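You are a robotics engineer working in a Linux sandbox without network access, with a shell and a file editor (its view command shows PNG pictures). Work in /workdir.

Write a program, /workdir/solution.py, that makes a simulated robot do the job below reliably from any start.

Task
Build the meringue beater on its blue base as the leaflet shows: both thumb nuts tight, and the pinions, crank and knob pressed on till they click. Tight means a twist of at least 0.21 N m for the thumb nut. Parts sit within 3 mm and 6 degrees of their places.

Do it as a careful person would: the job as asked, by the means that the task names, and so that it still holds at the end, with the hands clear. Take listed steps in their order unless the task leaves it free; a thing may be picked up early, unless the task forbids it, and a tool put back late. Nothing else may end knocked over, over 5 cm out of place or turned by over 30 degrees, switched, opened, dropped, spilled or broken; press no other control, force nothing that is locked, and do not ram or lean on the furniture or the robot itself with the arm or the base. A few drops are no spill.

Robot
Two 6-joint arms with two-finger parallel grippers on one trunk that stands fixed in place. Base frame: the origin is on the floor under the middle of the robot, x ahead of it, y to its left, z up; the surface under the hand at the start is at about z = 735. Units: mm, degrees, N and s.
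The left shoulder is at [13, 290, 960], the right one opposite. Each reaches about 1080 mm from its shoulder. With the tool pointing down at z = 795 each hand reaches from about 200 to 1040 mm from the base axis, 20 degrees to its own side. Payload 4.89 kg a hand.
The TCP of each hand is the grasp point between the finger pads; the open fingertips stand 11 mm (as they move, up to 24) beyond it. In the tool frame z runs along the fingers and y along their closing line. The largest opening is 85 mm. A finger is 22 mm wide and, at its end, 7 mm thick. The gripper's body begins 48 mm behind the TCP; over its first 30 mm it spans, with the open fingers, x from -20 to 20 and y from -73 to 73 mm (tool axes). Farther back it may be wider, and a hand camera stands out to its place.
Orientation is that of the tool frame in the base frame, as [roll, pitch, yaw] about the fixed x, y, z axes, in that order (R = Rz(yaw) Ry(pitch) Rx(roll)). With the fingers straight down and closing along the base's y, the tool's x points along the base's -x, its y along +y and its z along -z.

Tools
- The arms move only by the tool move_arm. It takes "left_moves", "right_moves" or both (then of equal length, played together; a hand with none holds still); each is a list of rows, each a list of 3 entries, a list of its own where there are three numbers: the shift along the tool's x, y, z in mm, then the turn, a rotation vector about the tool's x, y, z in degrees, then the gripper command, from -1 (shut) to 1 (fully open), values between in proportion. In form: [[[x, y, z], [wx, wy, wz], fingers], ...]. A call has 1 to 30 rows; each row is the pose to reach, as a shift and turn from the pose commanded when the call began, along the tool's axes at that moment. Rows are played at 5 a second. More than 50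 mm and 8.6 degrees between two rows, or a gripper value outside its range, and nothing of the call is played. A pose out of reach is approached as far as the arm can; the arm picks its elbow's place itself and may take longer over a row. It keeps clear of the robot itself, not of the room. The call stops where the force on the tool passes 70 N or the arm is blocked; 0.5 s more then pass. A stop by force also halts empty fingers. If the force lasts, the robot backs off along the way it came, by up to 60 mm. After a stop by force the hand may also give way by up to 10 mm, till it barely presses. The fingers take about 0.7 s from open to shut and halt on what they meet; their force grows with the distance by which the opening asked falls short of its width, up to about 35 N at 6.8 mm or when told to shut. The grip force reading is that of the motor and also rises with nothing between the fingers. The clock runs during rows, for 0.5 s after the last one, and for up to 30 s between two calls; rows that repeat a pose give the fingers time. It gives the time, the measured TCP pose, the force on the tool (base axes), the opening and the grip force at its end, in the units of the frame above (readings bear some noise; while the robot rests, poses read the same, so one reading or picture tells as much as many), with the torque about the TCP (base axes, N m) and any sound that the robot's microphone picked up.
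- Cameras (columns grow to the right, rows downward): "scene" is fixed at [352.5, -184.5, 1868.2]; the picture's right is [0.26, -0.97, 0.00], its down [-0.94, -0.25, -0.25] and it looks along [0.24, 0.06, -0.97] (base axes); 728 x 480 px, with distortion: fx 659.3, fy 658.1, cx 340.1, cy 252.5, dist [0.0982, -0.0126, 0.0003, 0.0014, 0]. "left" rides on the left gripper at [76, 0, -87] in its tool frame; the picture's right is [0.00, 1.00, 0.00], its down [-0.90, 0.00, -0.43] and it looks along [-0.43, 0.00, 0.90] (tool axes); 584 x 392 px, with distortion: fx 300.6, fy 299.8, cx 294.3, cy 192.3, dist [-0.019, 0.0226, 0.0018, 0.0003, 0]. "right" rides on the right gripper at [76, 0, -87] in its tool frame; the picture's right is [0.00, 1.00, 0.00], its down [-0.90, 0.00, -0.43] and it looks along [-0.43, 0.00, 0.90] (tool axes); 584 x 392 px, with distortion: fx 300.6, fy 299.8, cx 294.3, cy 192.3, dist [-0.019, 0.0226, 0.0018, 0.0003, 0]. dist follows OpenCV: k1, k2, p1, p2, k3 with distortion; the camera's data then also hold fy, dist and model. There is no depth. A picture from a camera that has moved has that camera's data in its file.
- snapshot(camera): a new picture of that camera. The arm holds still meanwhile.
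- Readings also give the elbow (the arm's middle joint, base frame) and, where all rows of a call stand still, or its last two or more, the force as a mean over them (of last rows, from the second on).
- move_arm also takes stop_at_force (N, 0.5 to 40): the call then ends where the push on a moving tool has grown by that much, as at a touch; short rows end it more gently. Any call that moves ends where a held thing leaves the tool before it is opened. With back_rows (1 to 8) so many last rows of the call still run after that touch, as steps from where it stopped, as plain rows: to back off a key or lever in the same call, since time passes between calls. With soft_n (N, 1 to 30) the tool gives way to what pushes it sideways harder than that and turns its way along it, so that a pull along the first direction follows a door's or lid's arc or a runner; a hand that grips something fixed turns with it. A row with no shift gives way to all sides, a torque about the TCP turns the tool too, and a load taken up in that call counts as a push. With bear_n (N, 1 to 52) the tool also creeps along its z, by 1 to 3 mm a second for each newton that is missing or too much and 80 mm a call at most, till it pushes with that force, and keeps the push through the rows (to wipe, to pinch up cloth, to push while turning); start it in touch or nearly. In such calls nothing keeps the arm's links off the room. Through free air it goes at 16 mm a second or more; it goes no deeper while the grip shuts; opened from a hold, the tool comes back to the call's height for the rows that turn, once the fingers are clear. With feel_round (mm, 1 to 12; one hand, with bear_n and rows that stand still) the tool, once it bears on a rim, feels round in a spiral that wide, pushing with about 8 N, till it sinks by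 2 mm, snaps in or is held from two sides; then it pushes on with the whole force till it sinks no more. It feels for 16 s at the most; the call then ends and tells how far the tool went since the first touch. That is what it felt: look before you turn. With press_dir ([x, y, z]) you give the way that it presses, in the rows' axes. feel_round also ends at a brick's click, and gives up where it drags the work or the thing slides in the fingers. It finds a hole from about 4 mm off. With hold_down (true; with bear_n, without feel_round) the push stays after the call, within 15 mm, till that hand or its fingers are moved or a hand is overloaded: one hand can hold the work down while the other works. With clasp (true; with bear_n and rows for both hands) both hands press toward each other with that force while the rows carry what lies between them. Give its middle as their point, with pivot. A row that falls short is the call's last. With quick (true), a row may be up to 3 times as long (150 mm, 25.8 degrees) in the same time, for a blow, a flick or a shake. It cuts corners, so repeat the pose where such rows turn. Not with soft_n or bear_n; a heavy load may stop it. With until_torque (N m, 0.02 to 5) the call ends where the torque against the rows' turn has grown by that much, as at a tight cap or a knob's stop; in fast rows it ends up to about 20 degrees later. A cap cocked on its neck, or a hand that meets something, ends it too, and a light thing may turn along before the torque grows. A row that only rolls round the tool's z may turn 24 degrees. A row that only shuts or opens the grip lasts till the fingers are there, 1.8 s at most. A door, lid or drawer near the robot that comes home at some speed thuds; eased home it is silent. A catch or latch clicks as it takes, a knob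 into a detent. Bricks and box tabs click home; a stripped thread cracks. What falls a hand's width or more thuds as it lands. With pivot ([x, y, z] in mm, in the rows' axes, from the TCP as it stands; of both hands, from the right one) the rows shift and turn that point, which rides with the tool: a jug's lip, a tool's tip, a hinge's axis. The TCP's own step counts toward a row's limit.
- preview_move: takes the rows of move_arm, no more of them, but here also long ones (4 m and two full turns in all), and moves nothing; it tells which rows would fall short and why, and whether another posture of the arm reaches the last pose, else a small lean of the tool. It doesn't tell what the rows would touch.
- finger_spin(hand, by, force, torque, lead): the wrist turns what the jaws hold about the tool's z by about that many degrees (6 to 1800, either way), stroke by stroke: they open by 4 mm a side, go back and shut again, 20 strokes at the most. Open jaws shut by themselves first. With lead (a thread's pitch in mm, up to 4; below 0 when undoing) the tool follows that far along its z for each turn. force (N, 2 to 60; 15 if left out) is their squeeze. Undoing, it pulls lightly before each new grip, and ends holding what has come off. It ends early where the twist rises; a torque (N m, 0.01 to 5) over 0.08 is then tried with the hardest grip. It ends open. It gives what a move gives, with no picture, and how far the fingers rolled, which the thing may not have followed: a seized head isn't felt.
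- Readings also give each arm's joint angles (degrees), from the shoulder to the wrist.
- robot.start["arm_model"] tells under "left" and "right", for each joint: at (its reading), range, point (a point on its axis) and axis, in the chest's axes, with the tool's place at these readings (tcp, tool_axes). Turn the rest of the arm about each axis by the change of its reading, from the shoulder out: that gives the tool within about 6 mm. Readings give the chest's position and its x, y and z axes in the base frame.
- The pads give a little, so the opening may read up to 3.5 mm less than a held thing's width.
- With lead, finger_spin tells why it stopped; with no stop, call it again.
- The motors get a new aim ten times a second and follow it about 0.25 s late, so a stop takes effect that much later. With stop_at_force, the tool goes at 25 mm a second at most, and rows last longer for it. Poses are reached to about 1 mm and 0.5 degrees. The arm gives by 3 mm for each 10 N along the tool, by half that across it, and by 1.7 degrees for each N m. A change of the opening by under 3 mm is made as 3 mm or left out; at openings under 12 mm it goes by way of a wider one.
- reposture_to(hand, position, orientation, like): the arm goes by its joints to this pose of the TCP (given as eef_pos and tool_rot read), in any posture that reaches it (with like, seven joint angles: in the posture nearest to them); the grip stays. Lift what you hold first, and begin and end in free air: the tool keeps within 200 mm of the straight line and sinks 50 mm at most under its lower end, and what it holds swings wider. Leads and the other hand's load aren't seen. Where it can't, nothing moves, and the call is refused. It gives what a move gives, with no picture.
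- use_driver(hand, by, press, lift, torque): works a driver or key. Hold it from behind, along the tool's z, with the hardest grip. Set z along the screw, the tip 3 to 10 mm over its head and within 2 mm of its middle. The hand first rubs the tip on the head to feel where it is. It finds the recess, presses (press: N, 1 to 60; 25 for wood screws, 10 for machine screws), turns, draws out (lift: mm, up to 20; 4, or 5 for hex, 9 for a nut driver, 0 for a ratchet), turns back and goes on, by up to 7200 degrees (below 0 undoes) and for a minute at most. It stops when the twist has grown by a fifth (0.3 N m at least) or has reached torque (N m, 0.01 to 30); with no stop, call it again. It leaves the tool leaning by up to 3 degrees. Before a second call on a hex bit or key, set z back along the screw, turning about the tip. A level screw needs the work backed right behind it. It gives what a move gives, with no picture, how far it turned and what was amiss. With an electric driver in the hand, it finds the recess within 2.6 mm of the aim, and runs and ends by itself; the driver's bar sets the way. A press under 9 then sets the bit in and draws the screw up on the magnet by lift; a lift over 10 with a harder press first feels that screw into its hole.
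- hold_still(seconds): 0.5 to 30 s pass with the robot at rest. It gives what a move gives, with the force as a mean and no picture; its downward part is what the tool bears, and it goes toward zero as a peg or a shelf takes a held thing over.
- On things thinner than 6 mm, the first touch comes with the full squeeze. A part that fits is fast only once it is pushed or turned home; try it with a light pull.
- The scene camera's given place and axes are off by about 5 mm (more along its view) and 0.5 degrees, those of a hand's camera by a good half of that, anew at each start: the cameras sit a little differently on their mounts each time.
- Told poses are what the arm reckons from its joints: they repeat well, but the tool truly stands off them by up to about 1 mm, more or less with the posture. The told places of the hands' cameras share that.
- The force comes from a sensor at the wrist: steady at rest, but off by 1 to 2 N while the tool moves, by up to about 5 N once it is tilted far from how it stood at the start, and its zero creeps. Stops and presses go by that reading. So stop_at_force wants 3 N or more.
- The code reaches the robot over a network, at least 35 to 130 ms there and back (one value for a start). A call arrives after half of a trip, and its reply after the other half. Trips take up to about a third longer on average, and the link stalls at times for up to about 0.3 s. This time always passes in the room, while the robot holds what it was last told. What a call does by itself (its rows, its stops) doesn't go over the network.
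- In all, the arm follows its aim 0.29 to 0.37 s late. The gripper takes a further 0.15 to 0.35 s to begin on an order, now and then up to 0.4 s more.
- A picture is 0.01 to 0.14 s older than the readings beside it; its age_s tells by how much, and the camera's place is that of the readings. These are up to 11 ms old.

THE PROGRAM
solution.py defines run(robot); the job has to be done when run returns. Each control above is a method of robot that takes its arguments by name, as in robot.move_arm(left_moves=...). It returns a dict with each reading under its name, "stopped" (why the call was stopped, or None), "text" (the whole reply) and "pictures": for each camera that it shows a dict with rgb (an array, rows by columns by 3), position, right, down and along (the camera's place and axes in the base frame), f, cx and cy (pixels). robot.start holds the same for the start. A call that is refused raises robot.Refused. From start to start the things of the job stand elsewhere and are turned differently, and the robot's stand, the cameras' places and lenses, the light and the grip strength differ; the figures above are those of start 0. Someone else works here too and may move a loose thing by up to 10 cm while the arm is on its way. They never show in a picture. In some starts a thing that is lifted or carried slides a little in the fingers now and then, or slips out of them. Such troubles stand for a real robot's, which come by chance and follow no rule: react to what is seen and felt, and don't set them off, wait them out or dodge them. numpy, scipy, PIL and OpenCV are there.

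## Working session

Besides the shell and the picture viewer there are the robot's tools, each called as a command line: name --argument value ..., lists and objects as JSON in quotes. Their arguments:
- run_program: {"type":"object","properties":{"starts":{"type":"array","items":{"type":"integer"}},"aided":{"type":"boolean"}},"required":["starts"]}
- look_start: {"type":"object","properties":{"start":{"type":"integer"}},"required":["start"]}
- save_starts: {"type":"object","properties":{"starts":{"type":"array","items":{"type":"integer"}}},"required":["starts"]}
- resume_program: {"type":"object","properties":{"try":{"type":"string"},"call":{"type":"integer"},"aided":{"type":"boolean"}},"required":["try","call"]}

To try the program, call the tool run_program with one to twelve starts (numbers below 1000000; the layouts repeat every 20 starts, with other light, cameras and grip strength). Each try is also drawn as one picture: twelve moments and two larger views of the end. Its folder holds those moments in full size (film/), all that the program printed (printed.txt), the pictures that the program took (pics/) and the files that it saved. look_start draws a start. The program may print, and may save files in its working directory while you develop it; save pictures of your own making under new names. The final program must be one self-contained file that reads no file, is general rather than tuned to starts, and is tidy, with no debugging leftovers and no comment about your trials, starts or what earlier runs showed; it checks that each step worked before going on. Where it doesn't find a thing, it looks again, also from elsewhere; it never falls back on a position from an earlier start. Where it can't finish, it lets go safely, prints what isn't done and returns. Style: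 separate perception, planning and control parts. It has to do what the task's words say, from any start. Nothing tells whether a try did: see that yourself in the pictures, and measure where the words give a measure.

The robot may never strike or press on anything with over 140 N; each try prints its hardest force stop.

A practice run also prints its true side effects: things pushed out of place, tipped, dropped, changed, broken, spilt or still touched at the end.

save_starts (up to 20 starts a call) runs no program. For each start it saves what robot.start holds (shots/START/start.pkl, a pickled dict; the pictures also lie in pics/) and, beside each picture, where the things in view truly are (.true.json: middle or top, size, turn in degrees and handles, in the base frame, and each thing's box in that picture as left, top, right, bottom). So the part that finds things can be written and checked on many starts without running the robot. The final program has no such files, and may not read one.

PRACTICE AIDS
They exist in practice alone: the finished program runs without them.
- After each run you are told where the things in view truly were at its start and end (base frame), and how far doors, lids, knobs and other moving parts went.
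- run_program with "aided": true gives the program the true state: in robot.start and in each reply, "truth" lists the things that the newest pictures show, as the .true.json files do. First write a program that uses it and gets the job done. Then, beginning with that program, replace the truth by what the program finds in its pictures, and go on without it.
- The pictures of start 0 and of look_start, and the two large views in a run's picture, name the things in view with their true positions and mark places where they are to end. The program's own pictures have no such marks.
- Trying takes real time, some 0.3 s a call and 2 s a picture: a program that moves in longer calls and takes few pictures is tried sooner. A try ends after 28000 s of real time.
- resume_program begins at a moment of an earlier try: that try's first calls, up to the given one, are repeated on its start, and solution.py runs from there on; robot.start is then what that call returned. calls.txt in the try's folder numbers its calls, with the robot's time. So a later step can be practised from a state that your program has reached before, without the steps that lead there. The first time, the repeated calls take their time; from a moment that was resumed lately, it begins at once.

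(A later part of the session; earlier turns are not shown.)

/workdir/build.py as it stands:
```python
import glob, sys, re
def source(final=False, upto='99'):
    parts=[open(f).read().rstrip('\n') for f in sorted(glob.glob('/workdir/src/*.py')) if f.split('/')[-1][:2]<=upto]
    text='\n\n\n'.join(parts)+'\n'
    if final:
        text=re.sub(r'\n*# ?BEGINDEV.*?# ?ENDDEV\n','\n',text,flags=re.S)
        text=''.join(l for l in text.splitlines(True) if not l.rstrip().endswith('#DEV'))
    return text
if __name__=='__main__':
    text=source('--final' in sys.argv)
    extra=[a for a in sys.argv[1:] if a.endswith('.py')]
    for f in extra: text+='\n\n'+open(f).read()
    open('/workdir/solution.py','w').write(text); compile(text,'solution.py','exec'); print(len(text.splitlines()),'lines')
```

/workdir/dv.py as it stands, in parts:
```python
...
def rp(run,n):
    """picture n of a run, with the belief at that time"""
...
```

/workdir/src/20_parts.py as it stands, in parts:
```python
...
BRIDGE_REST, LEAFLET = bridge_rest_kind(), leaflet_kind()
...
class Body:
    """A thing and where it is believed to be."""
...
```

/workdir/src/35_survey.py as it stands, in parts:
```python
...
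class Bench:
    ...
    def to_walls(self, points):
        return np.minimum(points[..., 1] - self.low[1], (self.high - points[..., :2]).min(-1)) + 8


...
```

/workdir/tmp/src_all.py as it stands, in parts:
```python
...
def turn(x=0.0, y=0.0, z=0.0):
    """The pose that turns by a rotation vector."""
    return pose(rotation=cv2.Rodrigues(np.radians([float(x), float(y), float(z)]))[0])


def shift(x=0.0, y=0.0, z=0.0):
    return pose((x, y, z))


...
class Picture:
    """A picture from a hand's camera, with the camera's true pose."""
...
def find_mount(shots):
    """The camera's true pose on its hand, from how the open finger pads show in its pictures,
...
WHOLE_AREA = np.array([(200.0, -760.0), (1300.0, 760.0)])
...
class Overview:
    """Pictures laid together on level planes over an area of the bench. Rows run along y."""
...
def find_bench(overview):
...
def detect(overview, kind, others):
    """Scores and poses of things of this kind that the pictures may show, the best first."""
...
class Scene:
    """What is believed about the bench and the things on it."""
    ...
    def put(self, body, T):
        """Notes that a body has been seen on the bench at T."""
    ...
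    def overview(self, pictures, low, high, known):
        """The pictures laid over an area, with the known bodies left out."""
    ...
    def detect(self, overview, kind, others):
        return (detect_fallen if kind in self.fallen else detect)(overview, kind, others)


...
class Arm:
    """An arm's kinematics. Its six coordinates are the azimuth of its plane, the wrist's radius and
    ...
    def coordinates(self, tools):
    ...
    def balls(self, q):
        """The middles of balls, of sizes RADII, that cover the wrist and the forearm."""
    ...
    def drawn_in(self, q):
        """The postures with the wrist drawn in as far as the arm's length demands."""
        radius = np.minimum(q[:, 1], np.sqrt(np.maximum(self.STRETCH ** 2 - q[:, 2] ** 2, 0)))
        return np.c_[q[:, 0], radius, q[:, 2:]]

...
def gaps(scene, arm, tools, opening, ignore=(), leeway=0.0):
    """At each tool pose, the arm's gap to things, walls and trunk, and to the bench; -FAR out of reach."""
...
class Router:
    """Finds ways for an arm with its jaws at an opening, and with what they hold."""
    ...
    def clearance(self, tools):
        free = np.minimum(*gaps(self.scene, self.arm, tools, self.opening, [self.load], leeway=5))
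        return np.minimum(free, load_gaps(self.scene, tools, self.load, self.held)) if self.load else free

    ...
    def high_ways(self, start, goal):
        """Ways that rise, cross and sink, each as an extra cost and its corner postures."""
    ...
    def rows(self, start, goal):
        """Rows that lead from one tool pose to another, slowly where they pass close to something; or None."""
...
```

```bash
cd /workdir && cat src/37_scene.py src/36_fallen.py; cat dv.py; cat lg.sh
```

```text
# ----------------------------------------------------------------------------
# Perception, part 4: keeping track of where everything is
# ----------------------------------------------------------------------------

SEARCH_ORDER = (LEAFLET, BASE, DECK, RACK, SEAL, GEAR, BRIDGE, JAR, NUT, PINION, WHISK, CRANK, BLOCK, KNOB)
MOVED_BY = 110.0            # someone may move a thing this far


class Scene:
    """What is believed about the bench and the things on it."""

    def __init__(self):
        self.bench = Bench(*WHOLE_AREA)
        self.bodies = []
        self.built = {}             # the body that fills each step so far
        self.beater_lost = False
        self.floor = BENCH_Z        # the height that the arms stay above
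        self.shunned = []           # tool poses at which something has just gone wrong
        self.fallen = set()         # the kinds of which a part has fallen

    def all(self, kind):
        return [body for body in self.bodies if body.kind is kind]

    def lacks(self, kind):
        return len(self.all(kind)) < kind.count

    def others(self, body):
        carrier = BRIDGE_REST if body.kind is BRIDGE else None
        return [other for other in self.bodies if other is not body and other.kind is not carrier]

    @property
    def base(self):
        return self.all(BASE)[0]

    @property
    def beater(self):
        return [self.base, *self.built.values()]

    def unknown_height(self):
        """The height of the tallest thing that has not been found."""
        return max([kind.shape.bounds[1][2] for kind in (BASE, JAR, WHISK, RACK) if self.lacks(kind)] + [0])

    def put(self, body, T):
        """Notes that a body has been seen on the bench at T."""
        body.pose, body.built_in = T, body.kind is BASE
        if body not in self.bodies:
            self.bodies.append(body)
        if body.kind is BRIDGE and T[2, 3] > BENCH_Z + 10 and BRIDGE not in self.fallen:
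            self.bodies = [other for other in self.bodies if other.kind is not BRIDGE_REST]
            self.bodies.append(Body(BRIDGE_REST, T @ shift(z=-16)))

    def drop(self, body):
        """Notes that a body has fallen, with a first guess at its pose."""
        rest = max(body.kind.rests, key=lambda rest: rest.pose[2, :3] @ body.pose[2, :3])
        self.fallen.add(body.kind)
        self.put(body, shift(*body.middle[:2], BENCH_Z) @ rest.pose)

    def forget(self, body):
        if body.loose:
            self.bodies.remove(body)

    def build_in(self, step, body):
        body.built_in, self.built[step.name] = True, body

    def take_out(self, step):
        self.built.pop(step.name).built_in = False

    def move_beater(self, motion):
        for body in self.beater:
            body.pose = motion @ body.pose

    def seat(self, step):
        """The pose that a step's part has in the beater as it stands."""
        T = self.base.pose @ shift(*step.seat)
        if step.host:
            T[:2, 3] = apply(self.built[step.host].pose, np.subtract(step.seat, STEP_NAMED[step.host].seat))[:2]
        return T

    def overview(self, pictures, low, high, known):
        """The pictures laid over an area, with the known bodies left out."""
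        low = np.clip(low, self.bench.low, self.bench.high - MOVED_BY)
        overview = Overview(pictures, low, np.clip(high, low + MOVED_BY, self.bench.high))
        if not self.lacks(LEAFLET):
            overview.confine(self.bench)
        for body in known:
            overview.hide(body)
        return overview

    def detect(self, overview, kind, others):
        return (detect_fallen if kind in self.fallen else detect)(overview, kind, others)


def find_near(scene, body, pictures, others):
    """The pose at which the pictures show a body on the bench near its last place, or None."""
    for reach in body.kind.shape.size / 2 + np.array([MOVED_BY, 30]):
        overview = scene.overview(pictures, body.middle[:2] - reach, body.middle[:2] + reach, others)
        for score, T in scene.detect(overview, body.kind, others):
            if score >= 0.88 * body.kind.sure and not overlaps(Body(body.kind, T), others):
                return T
    return None


def refit_loose(scene, body, picture, earlier):
    """The small motion that brings a loose body onto a new picture, or None if it is not there."""
    kind, others = body.kind, scene.others(body)
    motion = fit([body], [picture] + earlier, resting_freedom(kind, body.pose), others)
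    T = motion @ body.pose
    T = fit([Body(kind, T)], [picture], np.array([0.5, 0.5, 0.5, 0.1, 0.1, 0.5]), others, (3, 2, 1.5)) @ T
    return motion if support(kind, T, [picture], others) > support(kind, body.pose, earlier, others) / 2 else None


def track_beater(scene, pictures):
    """Fits the beater to the pictures. Returns whether it is there."""
    base = scene.base
    scene.move_beater(shift(*base.pose[:2, 3], BENCH_Z) @ turn(z=heading(base.pose)) @ inverse(base.pose))
    loose = [body for body in scene.bodies if body not in scene.beater]
    firm = [body for body in scene.beater if body.kind in (BASE, DECK, BRIDGE)]
    rest = [body for body in scene.bodies if body not in firm]
    motion = fit(firm, pictures, np.array([2, 2, 0.6, 0.05, 0.05, 1.5]), rest, reaches=(6, 4, 3, 2, 1.5, 1.5))
    moved = [Body(body.kind, motion @ body.pose) for body in scene.beater]
    backing = max(support(body.kind, body.pose, pictures, [b for b in moved if b is not body] + loose)
                  for body in moved if body.kind in (BASE, DECK, BRIDGE, NUT))
    if backing >= 0.4:
        scene.move_beater(motion)
    return backing >= 0.4


def find_beater(scene, pictures):
    """Finds the beater anew after it has been moved. Returns whether that worked."""
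    base = scene.base
    loose = [body for body in scene.bodies if body not in scene.beater]
    reach = MOVED_BY + base.kind.shape.size / 2
    overview = scene.overview(pictures, base.middle[:2] - reach, base.middle[:2] + reach, loose)
    for _, T in detect(overview, BASE, loose)[:3]:
        turned = heading(T) - heading(base.pose)
        motion = T @ turn(z=wrap(turned, 180) - turned) @ inverse(base.pose)
        scene.move_beater(motion)
        if track_beater(scene, pictures):
            return True
        scene.move_beater(inverse(motion))
    return False


def refit_built(scene, body, pictures, freedom):
    """The pose that the pictures give for a part in the beater."""
    others, T = scene.others(body), body.pose
    centre = apply(T, (0, 0, 118 if body.kind is WHISK else body.kind.shape.middle[2]))
    if body.kind.round and body.kind.rests[0].period:
        T = search(body.kind, T, pictures, others, 1.5, np.arange(0, body.kind.rests[0].period, 3))[0]
    return fit([Body(body.kind, T)], pictures, freedom, others, centre=centre) @ T


def refit_host(scene, step, pictures):
    """Fits the part on which a step's part is centred, taking it to stand level on its own seat."""
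    body = scene.built[step.host]
    body.pose = shift(*body.pose[:2, 3], scene.seat(STEP_NAMED[step.host])[2, 3]) @ turn(z=heading(body.pose))
    if body.kind is CRANK and len(pictures) > 1:
        body.pose = search(CRANK, body.pose, pictures, scene.others(body), 1.5, spins=np.arange(0, 360, 3))[0]
    body.pose = refit_built(scene, body, pictures, np.array([1, 1, 0.3, 0.3, 0.3, 6 if body.kind is CRANK else 0.5]))


def find_seat(scene, step, pictures):
    """Brings the beater, and in it the place for a step's part, up to date. Returns whether it is there."""
    before = scene.seat(step)
    if not (track_beater(scene, pictures) or find_beater(scene, pictures)):
        return False
    if step.host and step.name not in scene.built:
        refit_host(scene, step, pictures)
    change, sight = (scene.seat(step) - before)[:3, 3], unit(before[:3, 3] - pictures[0].eye)
    if len(pictures) == 1 and sight[2] > -0.7 and norm(change) < 4:     # one flat view tells little about distance
        scene.move_beater(shift(*(-(change @ sight) * sight)))
    return True


def shows_built(scene, step, pictures):
    """Whether the pictures show a step's part on the beater. Where they do, its pose is brought up to date."""
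    body = scene.built[step.name]
    before, body.pose = body.pose, refit_built(scene, body, pictures, np.array([1, 1, 2, 1, 1, 2]))
    others = scene.others(body)
    if min(support(body.kind, body.pose, pictures, others), colour_share(body.kind, body.pose, pictures, others)) > 0.2:
        return True
    body.pose = before
    return False


def sits_well(scene, step, slack):
    """Whether a step's part is in its place, at most `slack` too high."""
    T = scene.built[step.name].pose
    x, y, z = (T - scene.seat(step))[:3, 3]
    return np.hypot(x, y) < 4 and -4.5 < z < slack and tilt(T) < 6


def seen_in_hand(picture, kind, held, grip_point):
    """The pose in the tool frame of a held part. It changes only where the picture clearly shows
    that the part has slid or swung between the pads."""
    T, across = picture.tool @ held, picture.tool[:3, 1]
    centre, down = apply(T, grip_point), -unit(UP - across * across[2])
    slides = np.array([a * down + b * np.cross(down, across) for a in np.arange(-3, 10.1, 0.5) for b in range(-5, 6)])
    far = [shift(*(way * down)) @ T for way in (12, 18)]
    swung = [about(centre, turn(*(angle * across))) @ T for angle in (-20, -14, -9, -5, 5, 9, 14, 20)]
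    options = [(support(kind, T, [picture]) + 0.08, T)]
    for poses, play, doubt in (([T], (0.05, 0.01), 0), (far, (1.0, 0.5), 0.08), (swung, (0.05, 1.5), 0.15)):
        guesses = []
        for guess in poses:
            scores = edge_scores(picture, kind, guess, (), slides, 0.8, 300)[0] - 0.01 * norm(slides)
            guesses.append((scores.max(), shift(*slides[scores.argmax()]) @ guess))
        guess = max(guesses, key=lambda option: option[0])[1]
        fitted = fit([Body(kind, guess)], [picture], np.array([0.8, 0.2, 0.8, *play, 0.05]),
                     reaches=(3, 2, 1.5, 1.5), axes=picture.tool[:3, :3], centre=centre) @ guess
        if apply(inverse(picture.tool) @ fitted, kind.shape.skin)[:, 2].min() < fingertip(picture.opening):
            options.append((support(kind, fitted, [picture]) - doubt, fitted))
    return inverse(picture.tool) @ max(options, key=lambda option: option[0])[1]
# ----------------------------------------------------------------------------
# Perception, part 3: finding a part that has fallen
# ----------------------------------------------------------------------------


def coloured_points(overview, kind, others):
    """Points of the space over an overview, outside the known bodies, that show a kind's colour."""
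    spans = [np.arange(0, length, 5.0) for length in (*(4 * CELL * overview.blocks), 200)]
    points = np.stack(np.meshgrid(*spans), -1).reshape(len(spans[1]), -1, 3) + (*overview.corner, BENCH_Z + 3)
    points = points[overview.colour_at(kind.colour, points) > 0.4]
    for other in others:
        points = points[other.distance(points, 2) > 2]
    return points


def coloured_poses(overview, kind, points):
    """Distinct poses, the best first, in which a thing's skin shows its colour. They are climbed to from random ones."""
    random, shape = np.random.default_rng(0), kind.shape
    skin = shape.skin[random.permutation(len(shape.skin))[:70]] - shape.middle

    def scores(turns, middles):
        placed = middles[:, None] + skin @ turns.transpose(0, 2, 1)
        return (overview.colour_at(kind.colour, placed) - (placed[..., 2] < BENCH_Z - 2)).mean(1)

    turns = Rotation.from_quat(random.normal(size=(6000, 4))).as_matrix()
    middles = random.choice(points, 6000) - (turns @ random.choice(skin, 6000)[..., None])[..., 0]
    best = np.argsort(-scores(turns, middles))[:120]
    for stride in shape.size * np.geomspace(0.12, 0.015, 9):
        steps = random.normal(size=(2, 120, 30, 3)) * (np.arange(30) > 0)[:, None] * stride
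        turns = Rotation.from_rotvec(steps[0].reshape(-1, 3) * 2.5 / shape.size).as_matrix() @ turns[best].repeat(30, 0)
        middles = middles[best].repeat(30, 0) + steps[1].reshape(-1, 3) / 2
        found = scores(turns, middles)
        best = found.reshape(120, 30).argmax(1) + 30 * np.arange(120)
    poses, axes = [], slice(2 if kind.round else 0, 3)
    for index in sorted(best, key=lambda index: -found[index]):
        T = pose(middles[index], turns[index])
        if all(norm((T - other)[:3, 3]) > shape.size / 4 or np.abs((T - other)[:3, axes]).max() > 0.2 for other in poses):
            poses.append(T)
    return [T @ shift(*-shape.middle) for T in poses]


def slanted(kind, T):
    """A pose, and those near it in which the thing lies aslant, with one side on something else."""
    low, high = kind.shape.bounds
    x, y = np.degrees(np.arcsin(np.minimum(15 / (high - low)[1::-1], 0.4)))
    floor = apply(T, kind.shape.skin)[:, 2].min()
    floor = floor if floor > BENCH_Z + 2 * PLATE_Z else BENCH_Z
    poses = [T @ about(kind.shape.middle, turn(*angles)) for angles in ((x, 0), (-x, 0), (0, y), (0, -y))]
    return [T] + [shift(z=floor - apply(guess, kind.shape.skin)[:, 2].min()) @ guess for guess in poses]


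def fit_freely(kind, T, pictures, others):
    """The support and the pose near T that fit the pictures best. The support is docked for the freedom of
    the fit, the more so the smaller the thing is, and where nothing is known to hold it up."""
    T = search(kind, T, pictures, others, 6)[0]
    T = fit([Body(kind, T)], pictures, np.array([4, 4, 5, 5, 5, 6]), others, (6, 4, 3, 2, 1.5, 1.5)) @ T
    skin = apply(T, kind.shape.skin)
    held_up = any(other.distance(skin, 3).min() < 2.5 for other in others)
    impossible = skin[:, 2].min() < BENCH_Z - 2 or overlaps(Body(kind, T), others)
    return support(kind, T, pictures, others) - (3 if held_up else 10) / kind.shape.size - impossible, T


def best_fit(kind, fits, pictures, others):
    """Of supports and poses, the likeness, support and pose that edges and colours bear out best."""
    return max(((likeness(kind, T, pictures, others), backing, T) for backing, T in fits),
               key=lambda option: option[0] / 2 + option[1])


def detect_anyhow(overview, kind, others):
    """The score and pose of a thing of this kind in any pose at all, if its edges clearly bear that out."""
    points = coloured_points(overview, kind, others)
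    guesses = [(T, nearest_pictures(overview.pictures, Body(kind, T), others))
               for T in (coloured_poses(overview, kind, points)[:12] if len(points) else ())]
    fits = [fit_freely(kind, T, pictures, others) for T, pictures in guesses if len(pictures) > 1]
    colour, backing, T = best_fit(kind, fits, overview.pictures, others) if fits else (0, 0, None)
    return [(colour + backing, T)] if backing > 0.38 else []


def borne(body, others):
    """Whether a body rests on the bench, or on or by a part of the beater."""
    floor = apply(body.pose, body.kind.shape.skin)[:, 2].min()
    under = np.array([[*body.middle[:2], floor - 3]])
    return floor < BENCH_Z + 2 or any(other.distance(under)[0] < body.kind.shape.size / 4
                                      for other in others if other.built_in)


def detect_landed(overview, kind, others):
    """Scores and poses of things that lie any way up on the bench or the beater, flat or aslant."""
    rough = [(score, Body(kind, T), rest) for rest in kind.landings for score, T in candidates(overview, kind, rest, 4)]
    rough = [item for item in rough if borne(item[1], others)]
    found = []
    while rough and len(found) < 4:
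        score, first, _ = max(rough, key=lambda item: item[0])
        here = [item for item in rough if norm(item[1].middle - first.middle) < 10 + kind.shape.size / 3]
        rough = [item for item in rough if item not in here and item[0] > 0.25 * score]
        pictures = nearest_pictures(overview.pictures, first, others)
        if pictures:
            fits = [settle(kind, body.pose, pictures, others, *doubts(kind, rest))
                    for _, body, rest in sorted(here, key=lambda item: -item[0])[:9]]
            fits = sorted(fits, key=lambda option: option[0] + likeness(kind, option[1], pictures, others) / 2)[-2:]
            fits += [fit_freely(kind, guess, pictures, others) for _, T in fits for guess in slanted(kind, T)]
            colour, backing, T = best_fit(kind, fits, pictures, others)
            backing = min(backing, support(kind, T, nearest_pictures(overview.pictures, Body(kind, T), others), others))
            found.append((min(score + 0.2 * bool(kind.marks), colour + 0.2, 6 * backing) + backing, T))
    return found


def detect_fallen(overview, kind, others):
    """Scores and poses, the best first, of things of a kind that has fallen."""
    found = [(score, T) for score, T in detect_landed(overview, kind, others) if not overlaps(Body(kind, T), others)]
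    if kind.colour not in ('glass', 'rough') and all(score < kind.sure + 0.2 for score, _ in found):
        found += detect_anyhow(overview, kind, others)
    return sorted(found, key=lambda item: -item[0])
"""dev: load the sources + drawing helpers"""
import os; os.environ.setdefault('OMP_NUM_THREADS','1'); os.environ.setdefault('OPENBLAS_NUM_THREADS','1')
import pickle, glob, time, json, build
_src=build.source(); open('/workdir/tmp/src_all.py','w').write(_src)
exec(compile(_src,'/workdir/tmp/src_all.py','exec'))
np.set_printoptions(precision=2,suppress=True,linewidth=170)
def tool_of(s,h): return pose(s[h+'_eef_pos'],Rotation.from_euler('xyz',s[h+'_tool_rot'],degrees=True).as_matrix())
def load_views(files):
    R=[pickle.load(open(f,'rb')) for f in files]; out=[]; M={}
    for h in ('left','right'):
        sh=[r['pictures'][h] for r in R if h in r['pictures'] and r['state'][h+'_width']>84]
        if sh: M[h]=find_mount(sh)[0]
    for f,r in zip(files,R):
        h,p=list(r['pictures'].items())[0]; T=tool_of(r['state'],h)
        v=Picture(p,T,M[h],r['state'][h+'_width']); v.name=f.split('/')[-1][:-4]; v.truth=r.get('truth'); v.hand=h; out.append(v)
    return out
def show(v,bodies,half=None,size=400,c=None,gain=1.2,others=(),label=''):
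    if half is None:
        s=-size/v.height; M=np.array([[s,0,-s*v.width],[0,s,size]]); dims=(int(-s*v.width),size)
    else:
        c=bodies[0].middle if c is None else np.array(c,float); u=v.project(c); d=(c-v.eye)@v.camera[:3,2]
        s=-size/(2*half*v.data['f']/d); M=np.array([[s,0,size/2-s*u[0]],[0,s,size/2-s*u[1]]]); dims=(size,size)
    im=np.clip(cv2.warpAffine(v.data['rgb'][:,:,::-1],M,dims,flags=cv2.INTER_CUBIC)*gain,0,255).astype(np.uint8)
    for b in bodies:
        P,_=outline_in(v,b.kind,b.pose,[o for o in list(bodies)+list(others) if o is not b],2000)
        for q in v.project(apply(b.pose,P))*s+M[:,2]: cv2.circle(im,tuple(np.round(q*8).astype(int)),6,(0,255,0),-1,cv2.LINE_AA,3)
    cv2.putText(im,getattr(v,'name','')+' '+label,(3,14),0,0.45,(0,255,255),1)
    return im
def grid(ims,n,out='/workdir/tmp/a.png'):
    ims=list(ims)
    while len(ims)%n: ims.append(np.zeros_like(ims[0]))
    cv2.imwrite(out,np.vstack([np.hstack(ims[i:i+n]) for i in range(0,len(ims),n)]))
def pv(f):
    r=pickle.load(open(f if f.endswith('.pkl') else f+'.pkl','rb')); h,p=list(r['pictures'].items())[0]; T=tool_of(r['state'],h)
    v=Picture(p,T,inverse(T)@r['camera'],r['state'][h+'_width']); v.name=f.split('/')[-1]; v.hand=h; v.tool=T; return v
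def last(): return sorted(glob.glob('/workdir/runs/*'))[-1]+'/'
def survey_views(s):
    d=glob.glob(f'/workdir/runs/01[12]_start{20+s}')[0]
    return load_views([f'{d}/{h}{k}.pkl' for h in ('left','right') for k in range(3)])
def ortho(V,level,area,cell=1.0):
    x,y=np.meshgrid(np.arange(area[2],area[0],-cell),np.arange(area[3],area[1],-cell),indexing='ij'); P=np.dstack([x,y,np.full_like(x,735+level)]); out=[]
    for v in V:
        px=v.project(P); out.append(np.clip(v.sample(v.image,px)*v.contains(px)[...,None]*1.1,0,255).astype(np.uint8)[...,::-1])
    return out
KINDS={k.name:k for k in (BASE,JAR,SEAL,DECK,WHISK,PINION,GEAR,BRIDGE,NUT,CRANK,KNOB,RACK,BLOCK,BRIDGE_REST,LEAFLET)}
def saved_bodies(s): return [Body(KINDS[n],T) for n,T in pickle.load(open(f'/workdir/tmp/scene{s}.pkl','rb'))[2]]
def rp(run,n):
    """picture n of a run, with the belief at that time"""
    d=glob.glob(f'/workdir/runs/*{run}')[-1] if not run.startswith('/') else run
    d=sorted(glob.glob(f'/workdir/runs/*{run}'))[-1]
    r=pickle.load(open(f'{d}/p{n:03d}.pkl','rb')); data=dict(r['data'],rgb=cv2.imdecode(r['png'],1))
    v=Picture(data,r['tool'],r['mount'],r['width']); v.name=f'p{n}'; v.truth=r['truth']; v.hand=r['hand']; v.held=r['held']; v.t=r['t']
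    sc=Scene(); sc.bench=Bench(*r['bench']); sc.bodies=[Body(KINDS[k],T,b) for k,T,b in r['bodies']]; sc.built={k:sc.bodies[i] for k,i in r['built'].items()}
    v.scene=sc; v.load=None if r['load'] is None else sc.bodies[r['load']]
    return v
def ROUTE(sc,arm,a,b,opening,load=None,held=None): return Router(sc,arm,opening,load,held).rows(a,b)
route=ROUTE
#!/bin/sh
# lg.sh RUN : short view of the logs of a run
for d in runs/$1*; do echo "== $d"; grep -E "TROUBLE|ANEW|ARMPRESS|FELL|FAILED|thud|crack|FIND|Error|Traceback|TOW|feel_round|in hand|END|bear 6" $d/log.txt | grep -v STOP | cut -c1-${2:-130}; done
```

```bash
cd /workdir && cp -r src tmp/src_ctx11 && cat > q1.py <<'E'
from dv import *
for run in ('028_start206','028_start213','028_start202'):
    fs=sorted(glob.glob(f'runs/{run}/p*.pkl')); n=int(fs[-1][-7:-4]); n=min(n,12)
    v=rp(run,n); sc=v.scene
    print(run,n,sc.bench.__dict__, len(sc.bodies))
    for side in (1,-1):
        arm=Arm(side)
        for y in (450,400,350):
            home=shift(310,y*side,1080)@turn(y=180)
            q=arm.coordinates(home[None]); B=arm.balls(q)[0]
            w=sc.bench.to_walls(B)-arm.RADII
            print(side,y,gaps(sc,arm,home[None],85),w.argmin(),w.min().round(1),B[w.argmin()])
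E
python3 q1.py; grep -n "class Bench" -A32 src/35_survey.py; head -40 runs/028_start206/log.txt | cut -c1-170
```

```text
028_start206 5 {'low': array([ 200., -760.]), 'high': array([1300.,  760.])} 0
1 450 (array([60.]), array([333.99])) 6 188.8 [ 147.96  491.22 1322.  ]
1 400 (array([60.]), array([333.99])) 6 207.9 [ 159.14  472.1  1322.  ]
1 350 (array([60.]), array([333.99])) 6 227.4 [ 177.95  452.56 1322.  ]
-1 450 (array([60.]), array([333.99])) 6 188.8 [ 147.96 -491.22 1322.  ]
-1 400 (array([60.]), array([333.99])) 6 207.9 [ 159.14 -472.1  1322.  ]
-1 350 (array([60.]), array([333.99])) 6 227.4 [ 177.95 -452.56 1322.  ]
028_start213 5 {'low': array([ 200., -760.]), 'high': array([1300.,  760.])} 0
1 450 (array([60.]), array([333.99])) 6 188.8 [ 147.96  491.22 1322.  ]
1 400 (array([60.]), array([333.99])) 6 207.9 [ 159.14  472.1  1322.  ]
1 350 (array([60.]), array([333.99])) 6 227.4 [ 177.95  452.56 1322.  ]
-1 450 (array([60.]), array([333.99])) 6 188.8 [ 147.96 -491.22 1322.  ]
-1 400 (array([60.]), array([333.99])) 6 207.9 [ 159.14 -472.1  1322.  ]
-1 350 (array([60.]), array([333.99])) 6 227.4 [ 177.95 -452.56 1322.  ]
028_start202 12 {'low': array([ 377., -629.]), 'high': array([1183.,  745.])} 18
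1 450 (array([60.]), array([333.99])) 6 173.8 [ 147.96  491.22 1322.  ]
1 400 (array([60.]), array([333.99])) 6 192.9 [ 159.14  472.1  1322.  ]
1 350 (array([60.]), array([333.99])) 6 212.4 [ 177.95  452.56 1322.  ]
-1 450 (array([57.78]), array([333.99])) 6 57.8 [ 147.96 -491.22 1322.  ]
-1 400 (array([60.]), array([333.99])) 6 76.9 [ 159.14 -472.1  1322.  ]
-1 350 (array([60.]), array([333.99])) 6 96.4 [ 177.95 -452.56 1322.  ]
137:class Bench:
138-    """The corners of the bench's top. Walls may stand at its sides and its back."""
139-    low: np.ndarray
140-    high: np.ndarray
141-
142-    def to_edge(self, points):
143-        return np.minimum(points[..., :2] - self.low, self.high - points[..., :2]).min(-1)
144-
145-    def to_walls(self, points):
146-        return np.minimum(points[..., 1] - self.low[1], (self.high - points[..., :2]).min(-1)) + 8
147-
148-
149-def find_bench(overview):
150-    foreign, seen = overview.plane('foreign', 0)
151-    wood = seen & (foreign < 0.5)
152-    limits = []
153-    for axis in (0, 1):
154-        kept = wood.sum(axis) > 0.2 * seen.sum(axis)
155-        runs, _ = label(kept)
156-        inside = np.flatnonzero(runs == np.bincount(runs, wood.sum(axis) * kept).argmax())
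157-        limits.append(inside[[0, -1]])
158-    return Bench(*(overview.point(row, column) for column, row in zip(*limits)))
159-
160-
161-@lru_cache(maxsize=None)
162-def stencil(kind, rest):
163-    """Weights that add up the colour on a resting thing and take off the colour round it."""
164-    halo = 9.0 if kind.colour == 'rough' else 0.0
165-    reach = norm(apply(rest.pose, kind.shape.skin)[:, :2]).max() + halo + 12
166-    span = np.arange(-int(reach / CELL), int(reach / CELL) + 1) * CELL
167-    x, y = np.meshgrid(span, span)
168-    body = Body(kind, rest.pose)
169-    gap = np.min([body.distance(np.c_[x.ravel(), y.ravel(), np.full(x.size, rest.level + dz)], 1.0)
   9.6 mount left [ 75.2  -0.5 -92.3] 0.96
  14.1    OFF [-1.6 -2.7  2.1] [ 311.6  452.7 1077.9] 15 time: 14.1|left_eef_pos: [311.6, 452.7, 1077.9]|left_tool_rot: [-179.9, 0.3, 179.5]|left_ft_force: [0.1, 0.4, 0.7
  25.7 mount right [ 80.6   0.6 -86.8] 0.97
  25.7    p5 detect leaflet 1.44/0.89@999,-33t60 0.97/0.53@257,-408t60 0.96/0.40@992,-32t60
  25.7    p5 detect base 1.63/0.78@768,-47t0 0.66/0.23@830,-281t0
  25.7    p5 detect deck 1.62/0.77@841,-284t0 1.06/0.47@841,-284t0
  25.7    p5 detect rack 1.08/0.57@783,306t0 0.55/0.14@737,-261t0 0.54/0.23@783,272t0
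  25.7    p5 detect seal 1.59/0.81@839,152t0
  25.7    p5 detect gear 1.02/0.23@520,-230t0 0.89/0.13@519,-229t32 0.84/0.07@523,-230t32
  25.7    p5 detect bridge 1.77/0.88@732,-290t0 1.04/0.47@731,-290t0 1.01/0.41@731,-292t0
  25.7    p5 detect jar 0.82/0.41@699,139t0
  25.7    p5 detect nut 1.57/0.78@528,17t0 1.52/0.76@512,-92t0 0.69/0.19@569,-373t0
  25.7    p5 detect pinion 1.07/0.25@583,-94t0 0.68/0.20@636,294t0
  25.7    p5 detect whisk 1.60/0.65@707,386t0 1.04/0.59@696,287t0 0.58/0.03@786,281t0
  25.7    p5 detect crank 1.27/0.50@573,-355t90 1.08/0.42@565,-353t0 0.99/0.33@573,-354t90
  25.7    p5 detect block 1.56/0.62@638,-224t0
  25.7    p5 detect knob 1.16/0.53@549,180t81 1.16/0.53@549,180t81 0.64/0.24@350,62t82
  25.7 front -0.5
  25.7 CARRY jar L lean 0 cost 2 from [698.7 138.7] to seat
  25.7 TROUBLE the right hand has no free way
  25.7 recover
  25.7 CARRY jar L lean 0 cost 2 from [698.7 138.7] to seat
  25.7 TROUBLE the right hand has no free way
  25.7 recover
  25.7 CARRY jar L lean 0 cost 2 from [698.7 138.7] to seat
  25.7 TROUBLE the right hand has no free way
  25.7 recover
  25.7 CARRY jar L lean 0 cost 2 from [698.7 138.7] to seat
  25.7 TROUBLE the right hand has no free way
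  25.7 recover
  25.7 CARRY jar L lean 0 cost 2 from [698.7 138.7] to seat
  25.7 TROUBLE the right hand has no free way
  25.7 recover
  25.7 CARRY jar L lean 0 cost 2 from [698.7 138.7] to seat
  25.7 TROUBLE the right hand has no free way
  25.7 recover
  25.7 CARRY jar L lean 0 cost 2 from [698.7 138.7] to seat
  25.7 TROUBLE the right hand has no free way
  25.7 recover
  25.7 CARRY jar L lean 0 cost 2 from [698.7 138.7] to seat
```

```bash
cd /workdir && grep -nE "TOW|TROUBLE" runs/028_start211/log.txt | cut -c1-200 | head -20; cat hooks.py | head -120
```

```text
21:  76.2 TOW 23.0 (array([-24.2, -14. ,   0. ]), (82.0, 0, 42))
29: 124.4 TOW 17.6 (array([ 2. , -1.5,  0. ]), (82.0, 0, 42))
37: 164.3 TOW 17.4 (array([-1. , -0.5,  0. ]), (82.0, 0, 42))
46: 210.5 TOW 17.6 (array([-0.2, -0.8,  0. ]), (82.0, 0, 42))
54: 250.1 TOW 17.7 (array([-0.6, -0.8,  0. ]), (82.0, 0, 42))
186: 960.9 TROUBLE no hand reaches the left thumb nut
190: 960.9 TROUBLE no hand reaches the left thumb nut
194: 960.9 TROUBLE no hand reaches the left thumb nut
198: 960.9 TROUBLE no hand reaches the left thumb nut
202: 960.9 TROUBLE no hand reaches the left thumb nut
206: 960.9 TROUBLE no hand reaches the left thumb nut
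210: 960.9 TROUBLE no hand reaches the left thumb nut
214: 960.9 TROUBLE no hand reaches the left thumb nut
218: 960.9 TROUBLE no hand reaches the left thumb nut
222: 960.9 TROUBLE no hand reaches the left thumb nut
226: 960.9 TROUBLE no hand reaches the left thumb nut
230: 960.9 TROUBLE no hand reaches the left thumb nut
234: 960.9 TROUBLE no hand reaches the left thumb nut
238: 960.9 TROUBLE no hand reaches the left thumb nut
239: 960.9 TROUBLE no hand reaches the left thumb nut
# ---- dev instrumentation (appended by build.py; never in the final file)
import pickle, time as _time, os, traceback
np.set_printoptions(precision=1,suppress=True,linewidth=200)
_log=open('log.txt','w'); _S={'t':0,'n':0,'job':None}
def log(*a): print(f"{_S['t']:6.1f}",*a,file=_log,flush=True)
def _wrap(owner,name,after=None,before=None):
    f=getattr(owner,name) if owner else globals()[name]
    def g(*a,**k):
        c=before(*a,**k) if before else None
        r=f(*a,**k)
        if after: after(r,c,*a,**k)
        return r
    setattr(owner,name,g) if owner else globals().__setitem__(name,g)
def _pz(T): return f"{T[:3,3]-(0,0,735)} h{heading(T):.1f} t{tilt(T):.1f}"
def _read(r,c,h,reply):
    _S['t']=reply['time']; h.reply=reply
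    hp=[l for l in reply.get('text','').split('\n') if 'hardest press' in l]
    if hp and hp!=_S.get('hp'): _S['hp']=hp; log('   ARMPRESS',hp[0],h.name,h.tool[:3,3]); print('ARMPRESS',hp[0])
    if reply.get('heard'): log('   HEARD',reply['heard'])
    s=reply.get('stopped')
    if s and 'changed by as much' not in s: log('   STOP',s[:160],reply.get('stops so far',''))
    if s and h.load and h.load.kind is BASE: log('   tow stop',h.tool[:3,3],h.force,h.width)
    if 'fingers rolled' in reply: log('   spun',reply['fingers rolled'],reply.get('strokes'),h.tool[:3,3],rotation_vector(h.tool@turn(y=180)))
_wrap(Hand,'read',_read)
def _st(h): return f"{h.name[0]} {h.tool[:3,3]} w{h.width} F{h.force}"+(f" load {_pz(h.load.pose)}" if h.load else '')
_wrap(Hand,'feel',lambda r,c,h,*a,**k: (h.stopped or r>2) and log(f'   touch short {r:.1f}' if h.stopped else f'   FELL SHORT {r:.1f}',_st(h)))
_wrap(Hand,'bear',lambda r,c,h,f,*a,**k: log(f'   bear {f} {k}',_st(h),h.reply['text'].split('\n')[-1][:150] if 'feel_round' in k else ''))
_wrap(Hand,'play',lambda r,c,h,poses,**k: not k and len(poses)>6 and h.off(poses[-1])>3 and log('   OFF',(poses[-1]-h.tool)[:3,3],h.tool[:3,3],len(poses),h.reply['text'][:160].replace('\n','|')))
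_wrap(Hand,'take',lambda r,c,h,b,g: log(f'  took {b.kind.name} lean {g.lean}',_st(h)))
_wrap(Hand,'let_go',before=lambda h: log('  let go',_st(h)))
_wrap(Hand,'calibrate',lambda r,c,h,p: log('mount',h.name,h.mount[:3,3],round(h.mount_quality,2)))
def _shoot(h):
    r=h.robot.snapshot(camera=h.name); d=r['pictures'][h.name]; p=Picture(d,h.tool,h.mount,h.width); p.n=_S['n']; _S['n']+=1
    sc=_S['job'].scene; _S['truth']=r.get('truth')
    pickle.dump({'png':cv2.imencode('.png',d['rgb'])[1],'data':{k:v for k,v in d.items() if k!='rgb'},'tool':h.tool,'mount':h.mount,'width':h.width,'hand':h.name,'t':_S['t'],'truth':r.get('truth'),
      'bodies':[(b.kind.name,b.pose,b.built_in) for b in sc.bodies],'built':{k:sc.bodies.index(b) for k,b in sc.built.items()},'bench':(sc.bench.low,sc.bench.high),'load':sc.bodies.index(h.load) if h.load else None,'held':h.held},open(f'p{p.n:03d}.pkl','wb'))
    _S['last']=p.n; return p
Hand.shoot=_shoot
def _P(): return f"p{_S['last']}"
_wrap(Scene,'detect',lambda r,c,sc,o,k,others: log(f'   {_P()} detect',k.name,' '.join(f'{s:.2f}/{support(k,T,nearest_pictures(o.pictures,Body(k,T),others),others):.2f}@{Body(k,T).middle[0]:.0f},{Body(k,T).middle[1]:.0f}t{tilt(T):.0f}' for s,T in r[:3])))
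_wrap(None,'refit_loose',lambda r,c,sc,b,*a: log(f'   {_P()} refit',None if r is None else f'{apply(r,b.middle)-b.middle} {rotation_vector(r)}',_pz(b.pose)))
_wrap(None,'seen_in_hand',lambda r,c,p,k,held,pt: norm((r-held)[:3,3])>.01 and log(f'   {_P()} in hand',apply(r,pt)-apply(held,pt),rotation_vector(r@inverse(held)),f'sup {support(k,p.tool@r,[p]):.2f}'))
_wrap(None,'track_beater',lambda r,c,sc,p: r or log(f'   {_P()} TRACK FAILED',_pz(sc.base.pose)))
_wrap(None,'find_seat',lambda r,c,sc,st,p: log(f'   {_P()} seat',r,(sc.seat(st)-c)[:3,3],'base',_pz(sc.base.pose),('host '+_pz(inverse(sc.base.pose@shift(z=-735))@sc.built[st.host].pose)) if st.host else ''),before=lambda sc,st,p: sc.seat(st))
_wrap(None,'find_beater',lambda r,c,sc,p: log(f'   {_P()} FIND BEATER',r,_pz(sc.base.pose)))
def _seated(r,c,sc,st,p):
    b=sc.built[st.name]; log(f'  {_P()} seated',st.name,bool(r),(b.pose-sc.seat(st))[:3,3],f'tilt {tilt(b.pose):.1f} yaw {wrap(heading(b.pose)-heading(sc.base.pose)):.1f} sup {support(b.kind,b.pose,p,sc.others(b)):.2f} col {colour_share(b.kind,b.pose,p,sc.others(b)):.2f}',_tr(b))
_wrap(None,'shows_built',_seated)
def _tr(b):
    t=[t for t in _S.get('truth') or [] if b.kind.name in t['name']]
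    if not t: return ''
    t=min(t,key=lambda t:norm(b.middle-t['centre'])); return f"| true z {t['centre'][2]:.0f} tilt {t['tilt']}"
_wrap(Job,'set_in_anew',before=lambda j,s: log('ANEW',s.name))
_wrap(None,'front_evidence',lambda r,c,*a: log('front',round(r,2)))
_wrap(None,'plan_tow',lambda r,c,sc,arms,goal: log('TOW',round(out_of_reach(arms,sc.base.pose),1),r and ((r.spot.pose-sc.base.pose)[:3,3],r.grip.point)))
_wrap(Job,'__init__',lambda r,c,j,robot: _S.update(job=j))
_wrap(Job,'carry',before=lambda j,m,*a: log(f"CARRY {m.body.kind.name} {'LR'[m.arm.side<0]} lean {m.grip.lean} cost {m.cost:.0f} from {m.body.middle[:2]} to",'seat' if m.spot.seat else _pz(m.spot.pose)))
_wrap(Job,'press',before=lambda j,s: log('PRESS',s.name))
_wrap(Job,'screw',before=lambda j,s: log('SCREW',s.name))
_wrap(Job,'recover',before=lambda j: log('recover'))
_wrap(Trouble,'__init__',before=lambda e,m: log('TROUBLE',m))
_run=run
def run(robot):
    t=_time.process_time()
    try: _run(robot)
    except Exception: log(traceback.format_exc()); print(traceback.format_exc()[-700:])
    print(f"sim {_S['t']:.0f}s cpu {_time.process_time()-t:.0f}s pics {_S['n']}"); log('END')
_wrap(Job,'locate',lambda r,c,j,b,*a: b.kind in j.scene.fallen and log('  located',b.kind.name,_pz(b.pose),_tr(b)))
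_wrap(Hand,'set_jaws',lambda r,c,h,o: o==0 and not h.load and h.width>1 and log('   shut',h.width))
_wrap(Job,'drag',before=lambda j,m: log('DRAG',(m.spot.pose-m.body.pose)[:3,3]))
```

```bash
cd /workdir && cat > q1.py <<'E'
from dv import *
for run in ('028_start206','028_start213','028_start202'):
    V=[rp(run,n) for n in range(6)]
    for h in ('left','right'):
        M=find_mount([v.data for v in V if v.hand==h])[0]
        V=[v if v.hand!=h else (lambda p:(setattr(p,'hand',h),p)[1])(Picture(v.data,v.tool,M,v.opening)) for v in V]
    sc=Scene(); sc.bench=find_bench(Overview(V,*WHOLE_AREA))
    T=detect(sc.overview(V,*WHOLE_AREA,[]),LEAFLET,[])[0][1]; sc.put(Body(LEAFLET,T),T)
    arm=Arm(-1); t=V[5].tool
    q=arm.coordinates(t[None]); B=arm.balls(q)[0]; w=sc.bench.to_walls(B)-arm.RADII
    print(run,sc.bench.__dict__,t[:3,3],q,gaps(sc,arm,t[None],85,leeway=5),w.round(), T[:3,3])
    home=shift(310,-450,1080)@turn(y=180)
    R=Router(sc,arm,85.2)
    print(R.rows(t,home) is not None)
    for extra,corners in R.high_ways(t,home):
        q = np.vstack([np.linspace(a, b, int(np.abs((b - a) / (0.7, 8, 8, 2, 2, 4)).max()) + 2) for a, b in zip(corners, corners[1:])])
        tools = arm.tools(arm.drawn_in(q)); print(R.clearance(tools)[:14].round(1),R.clearance(tools).min())
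E
python3 q1.py; grep -n "no free way" -B6 -A4 runs/028_start202/log.txt | cut -c1-170 | head -40
```

```text
028_start206 {'low': array([ 329., -629.]), 'high': array([1137.,  747.])} [ 839.6 -230.1 1059.4] [[  4.08 691.13 341.4    0.     0.    -4.18]] (array([60.]), array([313.39])) [243. 293. 334. 300. 267. 234. 178. 206. 204. 200. 196. 190. 182. 168.] [923.25 -32.47 739.47]
False
[60. 60. 60. 60. 60. 60. 60. 60. 60. 60. 60. 60. 60. 60.] 0.9137429351083028
[60. 60. 60. 60. 60. 60. 60. 60. 60. 60. 60. 60. 60. 60.] 0.9137429351083028
[60. 60. 60. 60. 60. 60. 60. 60. 60. 60. 60. 60. 60. 60.] 0.9137429351083028
[60. 60. 60. 60. 60. 60. 60. 60. 60. 60. 60. 60. 60. 60.] 0.9137429351083028
[60. 60. 60. 60. 60. 60. 60. 60. 60. 60. 60. 60. 60. 60.] 0.9137429351083028
028_start213 {'low': array([ 377., -627.]), 'high': array([1185.,  745.])} [ 840.5 -229.2 1060.2] [[  4.11 691.71 342.01   0.11   0.09  -4.01]] (array([60.]), array([314.09])) [291. 340. 332. 299. 265. 232. 177. 205. 203. 199. 195. 189. 181. 167.] [975.59 -39.99 739.44]
False
[60. 60. 60. 60. 60. 60. 60. 60. 60. 60. 60. 60. 60. 60.] -1.109072488371794
[60. 60. 60. 60. 60. 60. 60. 60. 60. 60. 60. 60. 60. 60.] -1.109072488371794
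[60. 60. 60. 60. 60. 60. 60. 60. 60. 60. 60. 60. 60. 60.] -1.109072488371794
[60. 60. 60. 60. 60. 60. 60. 60. 60. 60. 60. 60. 60. 60.] -1.109072488371794
[60. 60. 60. 60. 60. 60. 60. 60. 60. 60. 60. 60. 60. 60.] -1.109072488371794
028_start202 {'low': array([ 377., -629.]), 'high': array([1183.,  745.])} [ 839.7 -229.8 1059.3] [[  4.1  690.88 341.13   0.1   -0.01  -4.  ]] (array([60.]), array([313.27])) [290. 340. 334. 301. 267. 234. 178. 206. 204. 200. 196. 190. 183. 169.] [ 964.13 -113.5   739.39]
False
[60. 60. 60. 60. 60. 60. 60. 60. 60. 60. 60. 60. 60. 60.] 0.9945373913902813
[60. 60. 60. 60. 60. 60. 60. 60. 60. 60. 60. 60. 60. 60.] 0.9945373913902813
[60. 60. 60. 60. 60. 60. 60. 60. 60. 60. 60. 60. 60. 60.] 0.9945373913902813
[60. 60. 60. 60. 60. 60. 60. 60. 60. 60. 60. 60. 60. 60.] 0.9945373913902813
[60. 60. 60. 60. 60. 60. 60. 60. 60. 60. 60. 60. 60. 60.] 0.9945373913902813
37- 160.6    p18 seat True [-1.1  0.3  0.1] base [822.4 -26.5  -0.2] h-89.1 t0.0 host [ 0.6  0.  15.1] h60.5 t0.2
38- 163.9    touch short 8.4 l [798.3  14.7 886.3] w9.3 F[ 0.   1.  -0.2] load [822.6 -27.5 124.3] h-89.1 t0.2
39- 163.9   let go l [798.3  14.7 886.3] w9.3 F[ 0.   1.  -0.2] load [822.6 -27.5 124.3] h-89.1 t0.2
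40- 169.2   p19 seated seal True [ 0.6 -0.5  6.2] tilt 1.0 yaw -0.4 sup 0.85 col 0.48 | true z 866 tilt 1
41- 169.2 CARRY deck R lean 0 cost 3 from [ 889. -285.] to seat
42- 201.0    p21 detect deck 1.65/0.81@890,-285t0 1.08/0.52@890,-286t0
43: 210.1 TROUBLE the right hand has no free way
44- 210.1 recover
45- 210.1 CARRY deck R lean 0 cost 8 from [ 889.7 -285.5] to seat
46- 237.8    p23 detect deck 1.70/0.83@890,-285t0 1.11/0.51@890,-286t0
47- 245.4    OFF [3.7 2.1 3.3] [ 306.3  447.9 1076.7] 27 time: 245.4|left_eef_pos: [306.3, 447.9, 1076.7]|left_tool_rot: [180.0, 0.1, -179.8]|left_ft_force: [-0.4, -0.2, 
48: 249.7 TROUBLE the right hand has no free way
49- 249.7 recover
50- 249.7 CARRY deck R lean 0 cost 13 from [ 889.6 -285.4] to seat
51- 277.9    p25 detect deck 1.70/0.83@890,-285t0 1.11/0.51@890,-286t0
52: 289.3 TROUBLE the right hand has no free way
53- 289.3 recover
54- 289.3 CARRY deck R lean 0 cost 15 from [ 889.6 -285.4] to seat
55- 312.9    p27 detect deck 1.69/0.82@890,-285t0 1.10/0.50@890,-285t0
56: 324.4 TROUBLE the right hand has no free way
57- 324.4 recover
58- 324.4 CARRY deck R lean 0 cost 15 from [ 889.7 -285.3] to seat
59- 340.4    p29 detect deck 1.64/0.83@890,-285t0 1.04/0.48@890,-285t0
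60- 345.7    p30 refit [-0.  -0.1 -0.1] [-0.   0.1  0.1] [ 890.1 -284.8   -0.6] h-90.0 t0.2
```

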